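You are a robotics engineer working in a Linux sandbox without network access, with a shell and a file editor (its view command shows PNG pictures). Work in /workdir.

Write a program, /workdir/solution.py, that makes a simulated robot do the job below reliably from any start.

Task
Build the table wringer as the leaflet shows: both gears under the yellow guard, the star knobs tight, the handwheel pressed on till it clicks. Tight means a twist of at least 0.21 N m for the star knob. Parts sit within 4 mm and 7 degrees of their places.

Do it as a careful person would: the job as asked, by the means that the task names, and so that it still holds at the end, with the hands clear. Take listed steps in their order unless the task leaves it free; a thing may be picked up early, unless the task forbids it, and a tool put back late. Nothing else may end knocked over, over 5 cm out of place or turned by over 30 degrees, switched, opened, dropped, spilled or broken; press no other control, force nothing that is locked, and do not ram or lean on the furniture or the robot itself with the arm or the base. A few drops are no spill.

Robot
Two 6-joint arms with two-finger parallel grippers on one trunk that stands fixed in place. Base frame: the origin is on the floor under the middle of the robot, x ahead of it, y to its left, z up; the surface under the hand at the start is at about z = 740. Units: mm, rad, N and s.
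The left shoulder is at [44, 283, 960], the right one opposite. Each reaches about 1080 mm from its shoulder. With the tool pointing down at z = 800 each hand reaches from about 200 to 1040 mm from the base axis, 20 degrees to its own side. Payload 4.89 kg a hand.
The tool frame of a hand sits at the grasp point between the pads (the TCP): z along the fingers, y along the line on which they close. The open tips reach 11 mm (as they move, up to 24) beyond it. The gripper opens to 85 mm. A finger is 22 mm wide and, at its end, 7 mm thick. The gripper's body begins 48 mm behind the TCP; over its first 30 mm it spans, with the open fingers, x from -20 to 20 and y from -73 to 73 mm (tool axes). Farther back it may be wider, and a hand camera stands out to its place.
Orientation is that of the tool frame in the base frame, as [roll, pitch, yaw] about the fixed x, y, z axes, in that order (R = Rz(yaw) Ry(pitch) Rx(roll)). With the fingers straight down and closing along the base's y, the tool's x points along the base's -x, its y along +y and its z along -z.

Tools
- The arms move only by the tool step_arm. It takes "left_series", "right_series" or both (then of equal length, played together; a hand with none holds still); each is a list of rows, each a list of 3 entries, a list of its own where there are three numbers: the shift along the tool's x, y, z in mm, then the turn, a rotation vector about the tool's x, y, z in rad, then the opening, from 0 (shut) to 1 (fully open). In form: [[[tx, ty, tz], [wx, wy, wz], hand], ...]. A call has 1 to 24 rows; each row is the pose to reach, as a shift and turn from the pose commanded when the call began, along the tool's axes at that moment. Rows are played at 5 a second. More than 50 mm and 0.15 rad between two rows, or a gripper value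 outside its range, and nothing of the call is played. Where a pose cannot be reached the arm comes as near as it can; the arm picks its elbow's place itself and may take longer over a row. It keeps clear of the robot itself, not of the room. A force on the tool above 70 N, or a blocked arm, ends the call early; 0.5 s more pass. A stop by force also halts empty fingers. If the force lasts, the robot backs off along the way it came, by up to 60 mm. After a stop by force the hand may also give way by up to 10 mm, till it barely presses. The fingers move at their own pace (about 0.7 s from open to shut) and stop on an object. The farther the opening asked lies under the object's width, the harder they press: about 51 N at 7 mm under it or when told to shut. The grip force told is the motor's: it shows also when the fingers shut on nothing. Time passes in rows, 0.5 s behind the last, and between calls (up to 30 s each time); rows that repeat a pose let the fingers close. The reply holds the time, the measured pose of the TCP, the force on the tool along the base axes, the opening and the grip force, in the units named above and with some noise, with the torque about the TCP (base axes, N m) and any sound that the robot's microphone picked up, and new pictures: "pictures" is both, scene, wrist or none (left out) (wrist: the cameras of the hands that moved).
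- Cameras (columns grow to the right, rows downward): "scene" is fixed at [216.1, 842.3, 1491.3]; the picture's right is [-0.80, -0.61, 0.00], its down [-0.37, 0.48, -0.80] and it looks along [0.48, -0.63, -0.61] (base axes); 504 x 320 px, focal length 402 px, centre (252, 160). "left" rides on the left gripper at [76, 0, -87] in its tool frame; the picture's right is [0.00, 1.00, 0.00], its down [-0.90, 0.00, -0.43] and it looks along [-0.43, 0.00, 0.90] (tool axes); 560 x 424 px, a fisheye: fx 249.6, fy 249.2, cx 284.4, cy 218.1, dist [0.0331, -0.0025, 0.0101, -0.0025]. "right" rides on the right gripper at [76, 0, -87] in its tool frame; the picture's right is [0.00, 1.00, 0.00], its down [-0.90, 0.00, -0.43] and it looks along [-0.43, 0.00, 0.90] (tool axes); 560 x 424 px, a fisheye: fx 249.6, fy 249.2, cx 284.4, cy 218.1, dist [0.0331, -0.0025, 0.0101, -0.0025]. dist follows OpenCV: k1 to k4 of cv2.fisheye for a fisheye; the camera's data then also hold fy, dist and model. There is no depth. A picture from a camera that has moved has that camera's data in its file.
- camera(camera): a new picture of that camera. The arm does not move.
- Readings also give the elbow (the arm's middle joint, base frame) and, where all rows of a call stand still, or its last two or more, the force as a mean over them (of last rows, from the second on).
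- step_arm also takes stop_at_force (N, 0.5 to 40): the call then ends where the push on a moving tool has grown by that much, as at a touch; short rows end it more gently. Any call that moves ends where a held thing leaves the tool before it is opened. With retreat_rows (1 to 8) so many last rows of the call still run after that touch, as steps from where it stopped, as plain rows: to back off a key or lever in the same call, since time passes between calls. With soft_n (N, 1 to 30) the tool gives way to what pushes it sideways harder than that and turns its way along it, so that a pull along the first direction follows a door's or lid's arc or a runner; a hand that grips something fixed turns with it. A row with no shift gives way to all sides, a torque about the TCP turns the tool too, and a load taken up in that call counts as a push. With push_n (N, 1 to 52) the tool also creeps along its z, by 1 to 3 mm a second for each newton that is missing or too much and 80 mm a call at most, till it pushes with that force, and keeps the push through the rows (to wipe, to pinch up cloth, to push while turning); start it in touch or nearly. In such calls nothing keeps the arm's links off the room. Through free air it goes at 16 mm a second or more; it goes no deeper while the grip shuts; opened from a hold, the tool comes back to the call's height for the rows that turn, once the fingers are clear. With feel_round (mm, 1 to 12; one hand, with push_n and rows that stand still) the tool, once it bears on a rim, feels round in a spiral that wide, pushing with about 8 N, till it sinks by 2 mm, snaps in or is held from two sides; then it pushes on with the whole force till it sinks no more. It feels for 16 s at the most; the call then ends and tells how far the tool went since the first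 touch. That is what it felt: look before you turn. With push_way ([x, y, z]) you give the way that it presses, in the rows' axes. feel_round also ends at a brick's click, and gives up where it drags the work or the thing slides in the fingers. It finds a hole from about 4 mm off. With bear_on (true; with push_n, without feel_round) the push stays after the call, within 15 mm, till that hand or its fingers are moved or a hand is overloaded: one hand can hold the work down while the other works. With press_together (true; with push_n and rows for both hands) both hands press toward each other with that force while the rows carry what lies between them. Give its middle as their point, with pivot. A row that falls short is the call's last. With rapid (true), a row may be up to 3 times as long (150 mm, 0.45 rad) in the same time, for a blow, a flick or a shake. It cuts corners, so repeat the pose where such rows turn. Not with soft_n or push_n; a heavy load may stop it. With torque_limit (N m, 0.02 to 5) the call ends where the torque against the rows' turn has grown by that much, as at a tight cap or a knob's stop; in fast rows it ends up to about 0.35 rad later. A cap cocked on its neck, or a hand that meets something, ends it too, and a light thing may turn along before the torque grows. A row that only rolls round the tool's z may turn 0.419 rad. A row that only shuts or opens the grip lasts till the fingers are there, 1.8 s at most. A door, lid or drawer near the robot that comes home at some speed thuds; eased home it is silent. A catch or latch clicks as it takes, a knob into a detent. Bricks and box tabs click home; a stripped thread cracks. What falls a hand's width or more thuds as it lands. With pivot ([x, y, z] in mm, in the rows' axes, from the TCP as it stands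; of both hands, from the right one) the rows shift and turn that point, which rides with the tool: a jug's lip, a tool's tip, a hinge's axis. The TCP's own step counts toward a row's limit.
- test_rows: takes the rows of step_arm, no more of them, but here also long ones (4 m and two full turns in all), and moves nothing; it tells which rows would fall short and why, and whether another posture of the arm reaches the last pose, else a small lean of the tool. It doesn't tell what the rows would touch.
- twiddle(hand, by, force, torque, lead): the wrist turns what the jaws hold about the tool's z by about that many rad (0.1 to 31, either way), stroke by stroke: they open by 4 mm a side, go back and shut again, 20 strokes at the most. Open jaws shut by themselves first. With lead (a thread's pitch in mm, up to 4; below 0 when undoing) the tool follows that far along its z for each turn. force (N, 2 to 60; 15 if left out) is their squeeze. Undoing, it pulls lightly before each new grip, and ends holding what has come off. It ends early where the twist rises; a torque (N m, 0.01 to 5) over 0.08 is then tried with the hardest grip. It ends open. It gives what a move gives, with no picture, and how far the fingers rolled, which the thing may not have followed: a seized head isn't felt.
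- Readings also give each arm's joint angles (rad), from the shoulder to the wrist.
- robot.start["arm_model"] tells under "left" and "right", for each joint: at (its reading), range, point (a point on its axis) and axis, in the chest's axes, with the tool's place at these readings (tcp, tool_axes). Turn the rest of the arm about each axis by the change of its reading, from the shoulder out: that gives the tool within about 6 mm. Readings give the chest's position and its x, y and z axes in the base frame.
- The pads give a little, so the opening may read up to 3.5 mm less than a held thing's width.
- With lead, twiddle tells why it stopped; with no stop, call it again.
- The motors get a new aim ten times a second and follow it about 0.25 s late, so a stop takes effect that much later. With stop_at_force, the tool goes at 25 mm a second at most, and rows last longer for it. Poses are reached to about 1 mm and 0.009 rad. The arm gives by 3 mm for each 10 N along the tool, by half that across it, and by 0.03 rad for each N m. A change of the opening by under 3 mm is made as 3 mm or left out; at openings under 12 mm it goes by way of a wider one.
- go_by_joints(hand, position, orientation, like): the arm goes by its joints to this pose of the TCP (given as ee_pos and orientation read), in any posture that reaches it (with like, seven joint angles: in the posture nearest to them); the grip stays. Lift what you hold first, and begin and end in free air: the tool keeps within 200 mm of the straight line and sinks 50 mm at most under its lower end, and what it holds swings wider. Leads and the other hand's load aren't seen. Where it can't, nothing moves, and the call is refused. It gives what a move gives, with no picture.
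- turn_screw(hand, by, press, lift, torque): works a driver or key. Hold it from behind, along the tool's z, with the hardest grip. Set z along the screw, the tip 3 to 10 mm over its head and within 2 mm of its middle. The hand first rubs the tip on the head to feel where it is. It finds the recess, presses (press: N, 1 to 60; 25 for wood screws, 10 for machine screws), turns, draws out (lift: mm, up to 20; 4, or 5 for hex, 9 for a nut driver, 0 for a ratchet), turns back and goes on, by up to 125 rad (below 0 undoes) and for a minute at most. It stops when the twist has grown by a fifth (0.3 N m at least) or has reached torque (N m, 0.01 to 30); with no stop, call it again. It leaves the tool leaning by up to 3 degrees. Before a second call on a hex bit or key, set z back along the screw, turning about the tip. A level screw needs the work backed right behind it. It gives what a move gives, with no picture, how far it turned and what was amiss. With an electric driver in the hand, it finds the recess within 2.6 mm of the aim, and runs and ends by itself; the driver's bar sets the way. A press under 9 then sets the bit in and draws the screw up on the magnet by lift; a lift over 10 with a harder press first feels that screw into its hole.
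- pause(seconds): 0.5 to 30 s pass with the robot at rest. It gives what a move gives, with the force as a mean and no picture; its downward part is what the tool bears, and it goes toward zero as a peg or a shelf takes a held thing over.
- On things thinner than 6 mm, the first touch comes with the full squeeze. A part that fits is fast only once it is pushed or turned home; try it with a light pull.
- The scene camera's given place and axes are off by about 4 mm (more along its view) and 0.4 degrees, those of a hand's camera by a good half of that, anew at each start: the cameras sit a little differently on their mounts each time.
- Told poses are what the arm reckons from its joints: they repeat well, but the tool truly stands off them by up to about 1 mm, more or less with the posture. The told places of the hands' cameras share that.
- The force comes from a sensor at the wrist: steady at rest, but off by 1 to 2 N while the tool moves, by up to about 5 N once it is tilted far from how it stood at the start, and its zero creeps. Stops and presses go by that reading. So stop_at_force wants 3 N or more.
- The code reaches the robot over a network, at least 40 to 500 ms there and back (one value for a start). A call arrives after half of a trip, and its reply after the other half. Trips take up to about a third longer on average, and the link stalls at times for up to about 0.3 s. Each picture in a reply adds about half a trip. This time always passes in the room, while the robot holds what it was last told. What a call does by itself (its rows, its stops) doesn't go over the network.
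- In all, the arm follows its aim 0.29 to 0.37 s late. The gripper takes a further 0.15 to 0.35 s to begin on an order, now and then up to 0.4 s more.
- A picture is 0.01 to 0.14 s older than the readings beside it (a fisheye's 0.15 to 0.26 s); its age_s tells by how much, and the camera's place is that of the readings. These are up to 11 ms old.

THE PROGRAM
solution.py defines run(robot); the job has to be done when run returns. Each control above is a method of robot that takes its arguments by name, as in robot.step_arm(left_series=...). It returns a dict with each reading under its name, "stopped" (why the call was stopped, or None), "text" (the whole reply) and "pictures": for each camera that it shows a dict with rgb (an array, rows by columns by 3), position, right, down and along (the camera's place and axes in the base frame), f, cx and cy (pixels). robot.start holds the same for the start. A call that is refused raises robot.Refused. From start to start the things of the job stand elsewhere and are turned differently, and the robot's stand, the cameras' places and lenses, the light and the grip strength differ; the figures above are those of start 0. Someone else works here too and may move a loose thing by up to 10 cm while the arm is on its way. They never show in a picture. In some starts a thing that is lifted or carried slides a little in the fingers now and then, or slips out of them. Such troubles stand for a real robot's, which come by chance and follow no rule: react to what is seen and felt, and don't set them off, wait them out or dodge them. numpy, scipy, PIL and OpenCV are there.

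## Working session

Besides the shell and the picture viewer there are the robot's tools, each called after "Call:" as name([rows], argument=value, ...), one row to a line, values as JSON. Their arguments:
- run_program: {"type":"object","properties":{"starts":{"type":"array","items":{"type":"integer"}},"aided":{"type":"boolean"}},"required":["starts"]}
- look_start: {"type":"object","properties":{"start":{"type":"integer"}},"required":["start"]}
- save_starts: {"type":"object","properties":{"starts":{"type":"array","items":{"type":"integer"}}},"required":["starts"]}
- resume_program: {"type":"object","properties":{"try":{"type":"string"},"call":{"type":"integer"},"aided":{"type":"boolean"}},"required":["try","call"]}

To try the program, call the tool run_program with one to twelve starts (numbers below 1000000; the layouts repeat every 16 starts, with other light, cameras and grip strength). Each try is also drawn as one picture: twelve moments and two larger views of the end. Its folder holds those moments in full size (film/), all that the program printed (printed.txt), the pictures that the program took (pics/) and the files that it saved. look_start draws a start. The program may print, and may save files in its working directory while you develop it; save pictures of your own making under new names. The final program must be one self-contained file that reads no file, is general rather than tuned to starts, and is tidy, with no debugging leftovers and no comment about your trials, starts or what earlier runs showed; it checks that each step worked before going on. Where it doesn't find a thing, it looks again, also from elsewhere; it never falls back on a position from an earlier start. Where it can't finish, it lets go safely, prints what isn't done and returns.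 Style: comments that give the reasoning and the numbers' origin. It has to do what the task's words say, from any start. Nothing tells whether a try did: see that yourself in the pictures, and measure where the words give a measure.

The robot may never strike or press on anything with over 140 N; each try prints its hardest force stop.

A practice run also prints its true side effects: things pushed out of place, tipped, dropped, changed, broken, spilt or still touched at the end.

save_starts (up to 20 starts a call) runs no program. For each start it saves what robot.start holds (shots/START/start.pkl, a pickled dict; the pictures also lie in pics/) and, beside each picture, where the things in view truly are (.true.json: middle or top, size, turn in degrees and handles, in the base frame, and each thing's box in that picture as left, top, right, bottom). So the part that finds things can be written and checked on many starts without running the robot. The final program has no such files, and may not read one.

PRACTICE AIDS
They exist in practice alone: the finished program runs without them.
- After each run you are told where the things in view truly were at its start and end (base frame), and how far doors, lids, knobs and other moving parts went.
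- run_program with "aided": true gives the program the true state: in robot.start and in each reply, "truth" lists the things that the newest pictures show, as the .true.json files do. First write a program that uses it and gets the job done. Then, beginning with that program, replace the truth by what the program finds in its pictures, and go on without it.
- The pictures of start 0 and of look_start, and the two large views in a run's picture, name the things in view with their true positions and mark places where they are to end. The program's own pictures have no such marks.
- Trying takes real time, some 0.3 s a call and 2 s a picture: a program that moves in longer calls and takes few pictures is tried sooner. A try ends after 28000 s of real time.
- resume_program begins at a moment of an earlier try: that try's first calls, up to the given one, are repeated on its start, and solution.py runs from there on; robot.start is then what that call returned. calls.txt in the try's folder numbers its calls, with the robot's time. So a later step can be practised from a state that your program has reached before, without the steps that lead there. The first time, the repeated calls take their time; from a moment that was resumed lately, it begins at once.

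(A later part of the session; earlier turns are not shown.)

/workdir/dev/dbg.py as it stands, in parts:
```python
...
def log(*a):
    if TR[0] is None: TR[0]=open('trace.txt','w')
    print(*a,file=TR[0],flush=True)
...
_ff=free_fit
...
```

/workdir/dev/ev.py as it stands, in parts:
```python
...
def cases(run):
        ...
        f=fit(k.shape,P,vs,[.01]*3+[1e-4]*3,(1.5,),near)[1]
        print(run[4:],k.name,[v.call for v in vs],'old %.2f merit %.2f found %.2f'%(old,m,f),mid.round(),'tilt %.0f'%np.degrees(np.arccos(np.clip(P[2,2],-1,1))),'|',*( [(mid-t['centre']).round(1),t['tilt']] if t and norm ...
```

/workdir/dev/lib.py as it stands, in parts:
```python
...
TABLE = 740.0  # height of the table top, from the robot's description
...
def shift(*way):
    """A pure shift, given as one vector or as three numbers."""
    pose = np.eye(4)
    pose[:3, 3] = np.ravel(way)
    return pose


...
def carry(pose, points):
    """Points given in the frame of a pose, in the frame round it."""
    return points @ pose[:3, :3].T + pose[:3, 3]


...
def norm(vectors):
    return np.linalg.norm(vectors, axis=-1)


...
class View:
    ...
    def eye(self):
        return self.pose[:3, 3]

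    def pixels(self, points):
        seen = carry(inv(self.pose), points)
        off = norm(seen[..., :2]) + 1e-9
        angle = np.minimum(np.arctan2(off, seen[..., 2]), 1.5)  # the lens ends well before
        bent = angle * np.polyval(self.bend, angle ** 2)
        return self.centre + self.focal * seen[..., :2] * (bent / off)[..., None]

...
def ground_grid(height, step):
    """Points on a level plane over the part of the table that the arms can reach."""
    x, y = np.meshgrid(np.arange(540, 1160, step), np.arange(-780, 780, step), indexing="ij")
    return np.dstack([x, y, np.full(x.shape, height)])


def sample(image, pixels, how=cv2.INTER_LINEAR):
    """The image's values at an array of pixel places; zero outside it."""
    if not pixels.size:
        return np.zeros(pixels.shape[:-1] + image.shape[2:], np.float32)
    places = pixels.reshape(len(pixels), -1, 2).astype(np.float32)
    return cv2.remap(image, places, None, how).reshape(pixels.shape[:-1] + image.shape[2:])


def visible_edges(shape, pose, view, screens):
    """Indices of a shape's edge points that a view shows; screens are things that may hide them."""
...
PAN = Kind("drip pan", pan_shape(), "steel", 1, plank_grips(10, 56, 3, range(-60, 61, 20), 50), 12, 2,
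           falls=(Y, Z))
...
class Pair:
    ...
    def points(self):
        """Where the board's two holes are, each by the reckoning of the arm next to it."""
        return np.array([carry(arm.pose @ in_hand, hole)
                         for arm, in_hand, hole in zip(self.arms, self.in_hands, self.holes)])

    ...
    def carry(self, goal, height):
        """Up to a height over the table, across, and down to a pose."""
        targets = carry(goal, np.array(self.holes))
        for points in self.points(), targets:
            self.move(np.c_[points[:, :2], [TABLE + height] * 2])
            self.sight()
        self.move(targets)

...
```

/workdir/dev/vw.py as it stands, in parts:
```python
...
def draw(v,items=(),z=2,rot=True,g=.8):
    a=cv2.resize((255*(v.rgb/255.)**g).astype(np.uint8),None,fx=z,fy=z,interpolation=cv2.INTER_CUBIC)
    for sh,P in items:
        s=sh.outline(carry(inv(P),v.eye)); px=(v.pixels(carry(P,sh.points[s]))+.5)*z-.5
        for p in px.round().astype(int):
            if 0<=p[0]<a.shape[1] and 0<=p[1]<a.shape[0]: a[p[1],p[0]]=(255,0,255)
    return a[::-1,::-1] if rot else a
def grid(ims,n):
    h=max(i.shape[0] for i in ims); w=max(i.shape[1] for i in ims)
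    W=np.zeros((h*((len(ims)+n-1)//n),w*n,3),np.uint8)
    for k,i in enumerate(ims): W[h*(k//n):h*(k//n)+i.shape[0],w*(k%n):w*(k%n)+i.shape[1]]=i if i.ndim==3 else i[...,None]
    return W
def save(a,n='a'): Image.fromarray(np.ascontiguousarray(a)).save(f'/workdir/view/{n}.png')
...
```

```bash
cd /workdir/dev; cat > t.py <<'E'
from ev import *
def slants(view, known):
    """Per pixel, the direction (as a double angle) of an edge there that no known thing accounts for."""
    logs = np.log(view.smooth + 20)
    dx, dy = (cv2.Scharr(logs, -1, *order) / 32 for order in ((1, 0), (0, 1)))
    xx, xy, yy = (cv2.GaussianBlur((a * b).mean(2), (0, 0), 0.8) for a, b in ((dx, dx), (dx, dy), (dy, dy)))
    explained = np.zeros(xx.shape, np.uint8)
    for thing in known:
        edges = thing.shape.points[visible_edges(thing.shape, thing.pose, view, known)]
        explained[tuple(view.pixels(carry(thing.pose, edges)).round().astype(int).T[::-1])] = 1
    free = view.clear * (cv2.dilate(explained, np.ones((5, 5), np.uint8)) == 0)
    return np.dstack([yy - xx, -2 * xy]) * (free / (xx + yy + 0.025 ** 2))[..., None]
ims=[]
for run,first in (('033_start47',178),('033_start45',137),('033_start44',271)):
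    for k,vs,place,known,T,old in cases(run):
        if vs[0].call==first:
            known=[t for t in known if getattr(t,'kind',None) is not PAN]
            for v in vs:
                s=slants(v,known); h=(np.degrees(np.arctan2(s[...,1],s[...,0]))%360).astype(np.float32)
                ims.append((cv2.cvtColor(np.dstack([h,np.ones_like(h),norm(s)]).astype(np.float32),cv2.COLOR_HSV2RGB)*255).astype(np.uint8)[::-1,::-1])
            break
save(grid(ims,3))
E
time python t.py
```

```text
real	0m9.342s
user	0m8.813s
sys	0m0.567s
```

View /workdir/view/a.png

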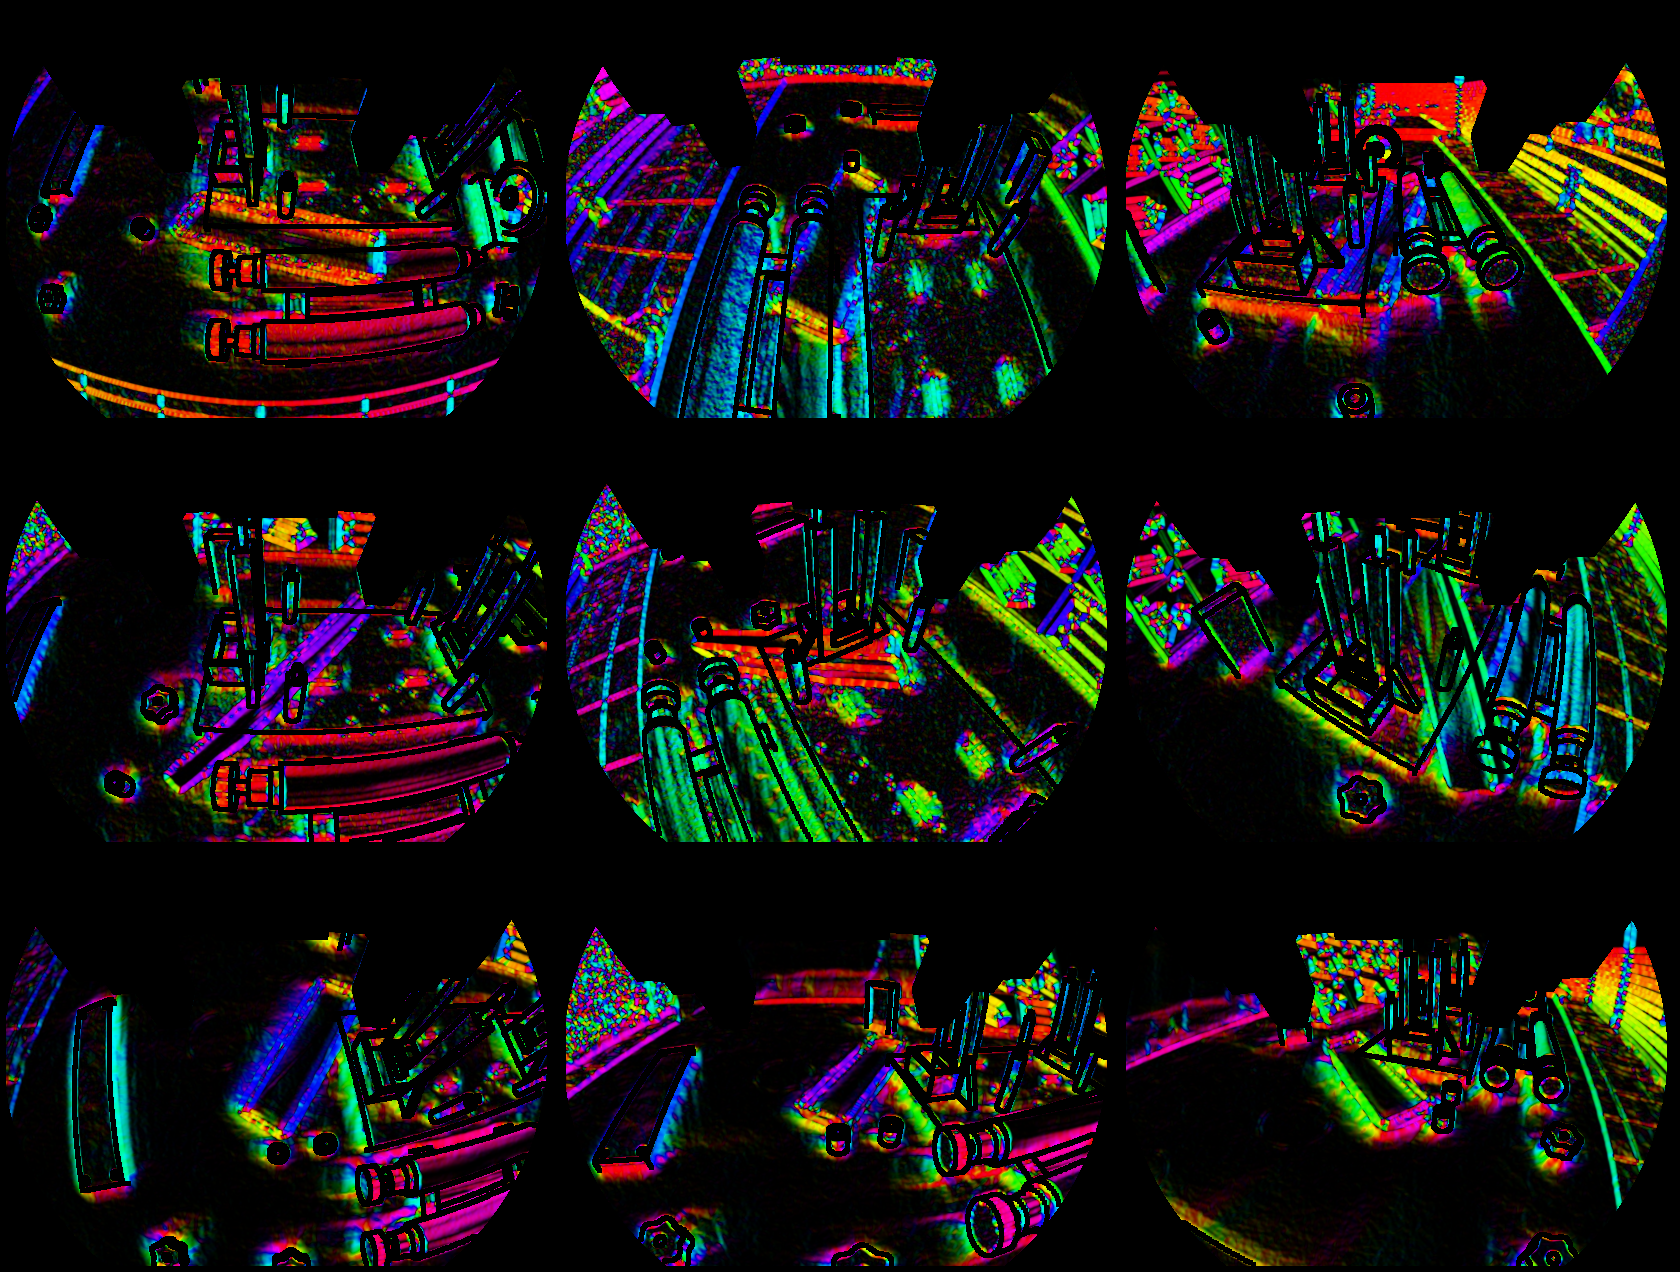

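```bash
cd /workdir/dev; cat > t2.py <<'E'
from ev import *
def slants(view, known):
    """Per pixel, the direction (as a double angle) of an edge there that no known thing accounts for."""
    logs = np.log(view.smooth + 30)
    logs -= cv2.GaussianBlur(logs, (0, 0), 2)  # shading and shadows are softer
    dx, dy = (cv2.Scharr(logs, -1, *order) / 32 for order in ((1, 0), (0, 1)))
    xx, xy, yy = (cv2.GaussianBlur((a * b).mean(2), (0, 0), 0.8) for a, b in ((dx, dx), (dx, dy), (dy, dy)))
    explained = np.zeros(xx.shape, np.uint8)
    for thing in known:
        edges = thing.shape.points[visible_edges(thing.shape, thing.pose, view, known)]
        explained[tuple(view.pixels(carry(thing.pose, edges)).round().astype(int).T[::-1])] = 1
    free = view.clear * (cv2.dilate(explained, np.ones((5, 5), np.uint8)) == 0)
    return np.dstack([yy - xx, -2 * xy]) * (free / (xx + yy + EPS ** 2))[..., None]
EPS=0.02
if __name__=='__main__':
  ims=[]
  for run,first in (('033_start47',178),('033_start45',137),('033_start44',271)):
    for k,vs,place,known,T,old in cases(run):
        if vs[0].call==first:
            known=[t for t in known if getattr(t,'kind',None) is not PAN]
            for v in vs:
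                s=slants(v,known); h=(np.degrees(np.arctan2(s[...,1],s[...,0]))%360).astype(np.float32)
                ims.append((cv2.cvtColor(np.dstack([h,np.ones_like(h),norm(s)]).astype(np.float32),cv2.COLOR_HSV2RGB)*255).astype(np.uint8)[::-1,::-1])
            break
  save(grid(ims,3))
E
time python t2.py
```

```text
real	0m8.594s
user	0m8.627s
sys	0m0.339s
```

View /workdir/view/a.png

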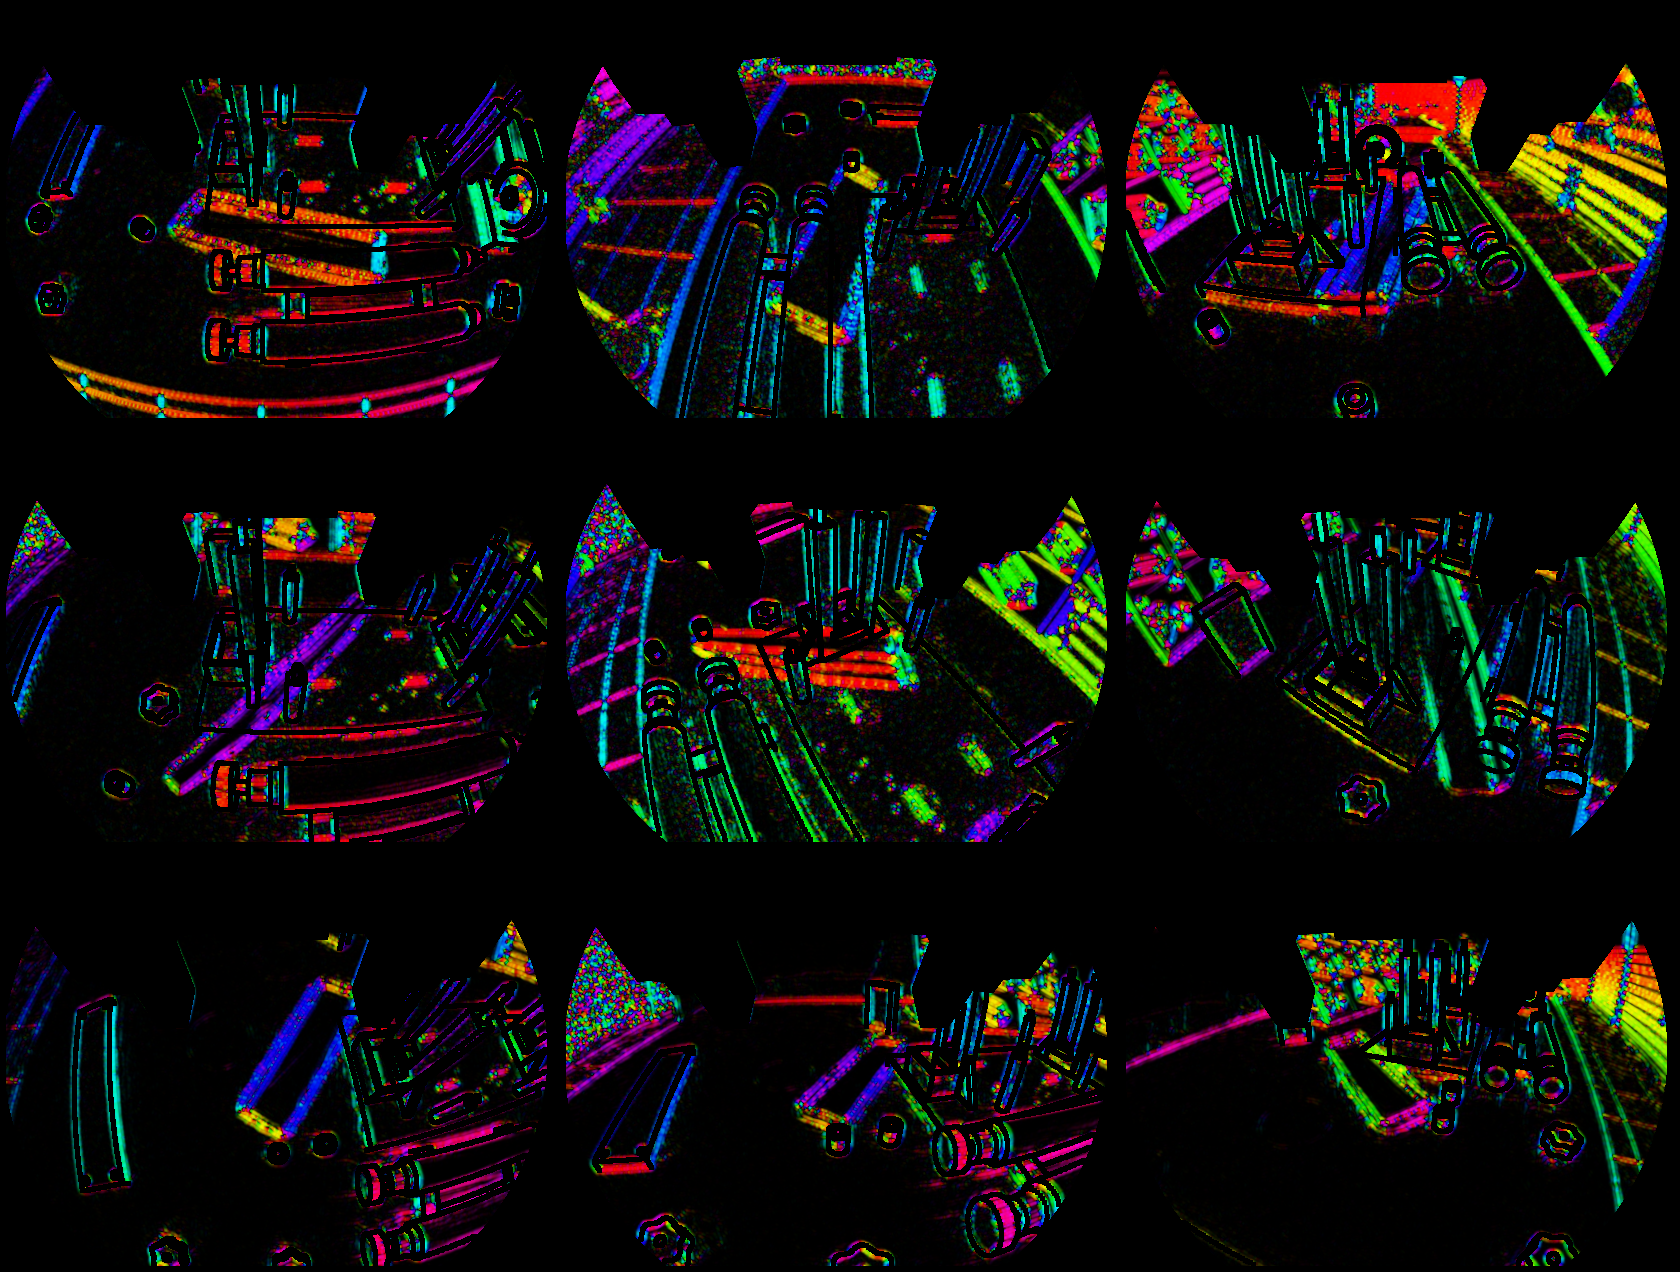

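```bash
cd /workdir/dev; cat > t3.py <<'E'
from ev import *
import sys
def slants(view, known, area):
    logs = np.log(view.smooth + 30)
    logs -= cv2.GaussianBlur(logs, (0, 0), 2)  # shading and shadows are softer
    dx, dy = (cv2.Scharr(logs, -1, *order) / 32 for order in ((1, 0), (0, 1)))
    xx, xy, yy = (cv2.GaussianBlur((a * b).mean(2), (0, 0), 0.8) for a, b in ((dx, dx), (dx, dy), (dy, dy)))
    explained = np.zeros(xx.shape, np.uint8)
    for thing in known:
        edges = thing.shape.points[visible_edges(thing.shape, thing.pose, view, known)]
        explained[tuple(view.pixels(carry(thing.pose, edges)).round().astype(int).T[::-1])] = 1
    table=np.zeros(xx.shape,np.uint8)
    g=ground_grid(TABLE,10.)[4:-10].reshape(-1,3); cv2.fillConvexPoly(table,cv2.convexHull(view.pixels(g).astype(np.int32)),1)
    free = view.clear * (cv2.dilate(explained, np.ones((7, 7), np.uint8)) == 0)*table
    return np.stack([yy - xx, -2 * xy, -2 * xy, xx - yy], -1) * (free / (xx + yy + 0.02 ** 2))[..., None]

def along_edges(kind, place, views, known, step=4.0):
    shape=kind.shape
    low=np.r_[place[:2]-220, TABLE-step]
    grid=low+step*np.moveaxis(np.indices((110,110,55)),0,-1)
    field=0
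    for view in views:
        pixels=view.pixels(grid)
        slopes=np.float32(np.stack([np.gradient(pixels,axis=i) for i in range(3)],-2))
        slopes/=norm(slopes.reshape(*grid.shape[:3],6))[...,None,None]/2**.5+1e-9
        slant=sample(cv2.GaussianBlur(slants(view,known,None),(0,0),1.5),pixels).reshape(*grid.shape[:3],2,2)
        field=field+slopes@slant@np.swapaxes(slopes,-1,-2)/len(views)
    random=np.random.default_rng(0)
    picks=np.linspace(0,len(shape.points)-1,60).astype(int); 
    points,along=shape.points[picks]-shape.middle,shape.along[picks]
    def support(field,turns,middles):
        cells=np.clip(((points@np.swapaxes(turns,1,2)+middles[:,None]-low)/step).round().astype(int),0,np.array(grid.shape[:3])-1)
        ways=along@np.swapaxes(turns,1,2)
        return np.einsum('npi,npij,npj->n',ways,field[tuple(np.moveaxis(cells,-1,0))],ways,optimize=False)/len(points)
    N=60000
    turns=Rotation.from_euler('xyz',random.uniform(-1,1,(N,3))*[np.pi,0.9,np.pi]).as_matrix()
    middles=np.r_[place[:2],TABLE+85]+random.uniform(-1,1,(N,3))*[120,120,80]
    for blur,keep in (2.5,3000),(2,1000),(1.5,400),(1,200),(0.5,100):
        t0=time.time()
        soft=ndimage.gaussian_filter(field,(blur,)*3+(0,0))
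        score=support(soft,turns,middles); best=score.argsort()[-keep:]
        turns,middles,score=turns[best],middles[best],score[best]
        for _ in range(30):
            t=turns@Rotation.from_rotvec(random.normal(0,blur,(keep,3))*[.12,.025,.025]).as_matrix(); m=middles+(turns@(random.normal(0,blur,(keep,3))*[4,2,2])[...,None])[...,0]
            s=support(soft,t,m); b=s>score; turns[b],middles[b],score[b]=t[b],m[b],s[b]
        #print(blur,score.max().round(3),middles[score.argmax()].round(),round(time.time()-t0,1))
    poses=np.tile(np.eye(4),(len(turns),1,1)); poses[:,:3,:3]=turns; poses[:,:3,3]=middles
    o=score.argsort()[::-1]
    return list(poses[o]@shift(-shape.middle)),score[o]
if __name__=='__main__':
  ims=[]
  for run,firsts in (('033_start47',(178,186)),('033_start45',(125,137)),('033_start44',(271,277))):
    for k,vs,place,known,T,old in cases(run):
        if vs[0].call in firsts:
            known=[t for t in known if getattr(t,'kind',None) is not PAN]
            t0=time.time(); G,sc=along_edges(k,place,vs,known); t1=time.time()-t0
            mid=carry(G[0],k.shape.middle); t=T[0]
            print(run,vs[0].call,'score',sc[[0,5,20,60]].round(3),'err',(mid-t['centre']).round(),'tilt %.0f'%np.degrees(np.arccos(G[0][2,2])),t['tilt'],'%.0fs'%t1)
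            P,m=S._ff(k,G[:24],vs,known); mid=carry(P,k.shape.middle)
            print('    fit',round(m,2),(mid-t['centre']).round(1),'tilt %.0f'%np.degrees(np.arccos(P[2,2])),flush=True)
            if vs[0].call in (178,137,271): ims+=[draw(v,[(k.shape,P)],1) for v in vs]
  save(grid(ims,3))
E
time python t3.py
```

```text
033_start47 178 score [0.24 0.24 0.23 0.22] err [-0. -1. -3.] tilt 17 23 4s
    fit 0.65 [ 0.7  0.7 -1. ] tilt 23
033_start47 186 score [0.22 0.21 0.21 0.2 ] err [ -3. -10. -12.] tilt 11 23 4s
    fit 0.66 [ 0.6  1.1 -2.3] tilt 22
033_start45 125 score [0.2  0.2  0.2  0.19] err [ 1. -2. -2.] tilt 108 107 3s
    fit 0.71 [-0.6  0.2 -0.1] tilt 71
033_start45 137 score [0.24 0.24 0.23 0.22] err [ 3. -1. -5.] tilt 112 107 3s
    fit 0.53 [-3.   1.2  1.8] tilt 108
033_start44 271 score [0.3  0.3  0.3  0.29] err [ -0.   2. -30.] tilt 155 6 3s
    fit 0.46 [ 0.7 -1.4 -9. ] tilt 0
033_start44 277 score [0.4  0.4  0.39 0.37] err [ 4. -2.  1.] tilt 169 6 3s
    fit 0.66 [-0.1 -0.6  0.7] tilt 174
real	1m8.060s
user	1m6.203s
sys	0m2.075s
```

```bash
cd /workdir/dev; cat > t.py <<'E'
from t3 import *
ims=[]
def crop(v,items,mid,z=3,w=110,h=100):
    a=draw(v,items,z,rot=False); c=(v.pixels(mid[None])[0]*z).astype(int); a=np.pad(a,((h*z,h*z),(w*z,w*z),(0,0)))
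    return a[c[1]:c[1]+2*h*z,c[0]:c[0]+2*w*z][::-1,::-1]
for run,firsts in (('033_start45',(137,)),('033_start44',(277,))):
    for k,vs,place,known,T,old in cases(run):
        if vs[0].call in firsts:
            ims+=[crop(v,[],np.array(T[0]['centre'])) for v in vs]
save(grid(ims,3))
E
time python t.py
```

```text
real	0m5.874s
user	0m5.859s
sys	0m0.382s
```

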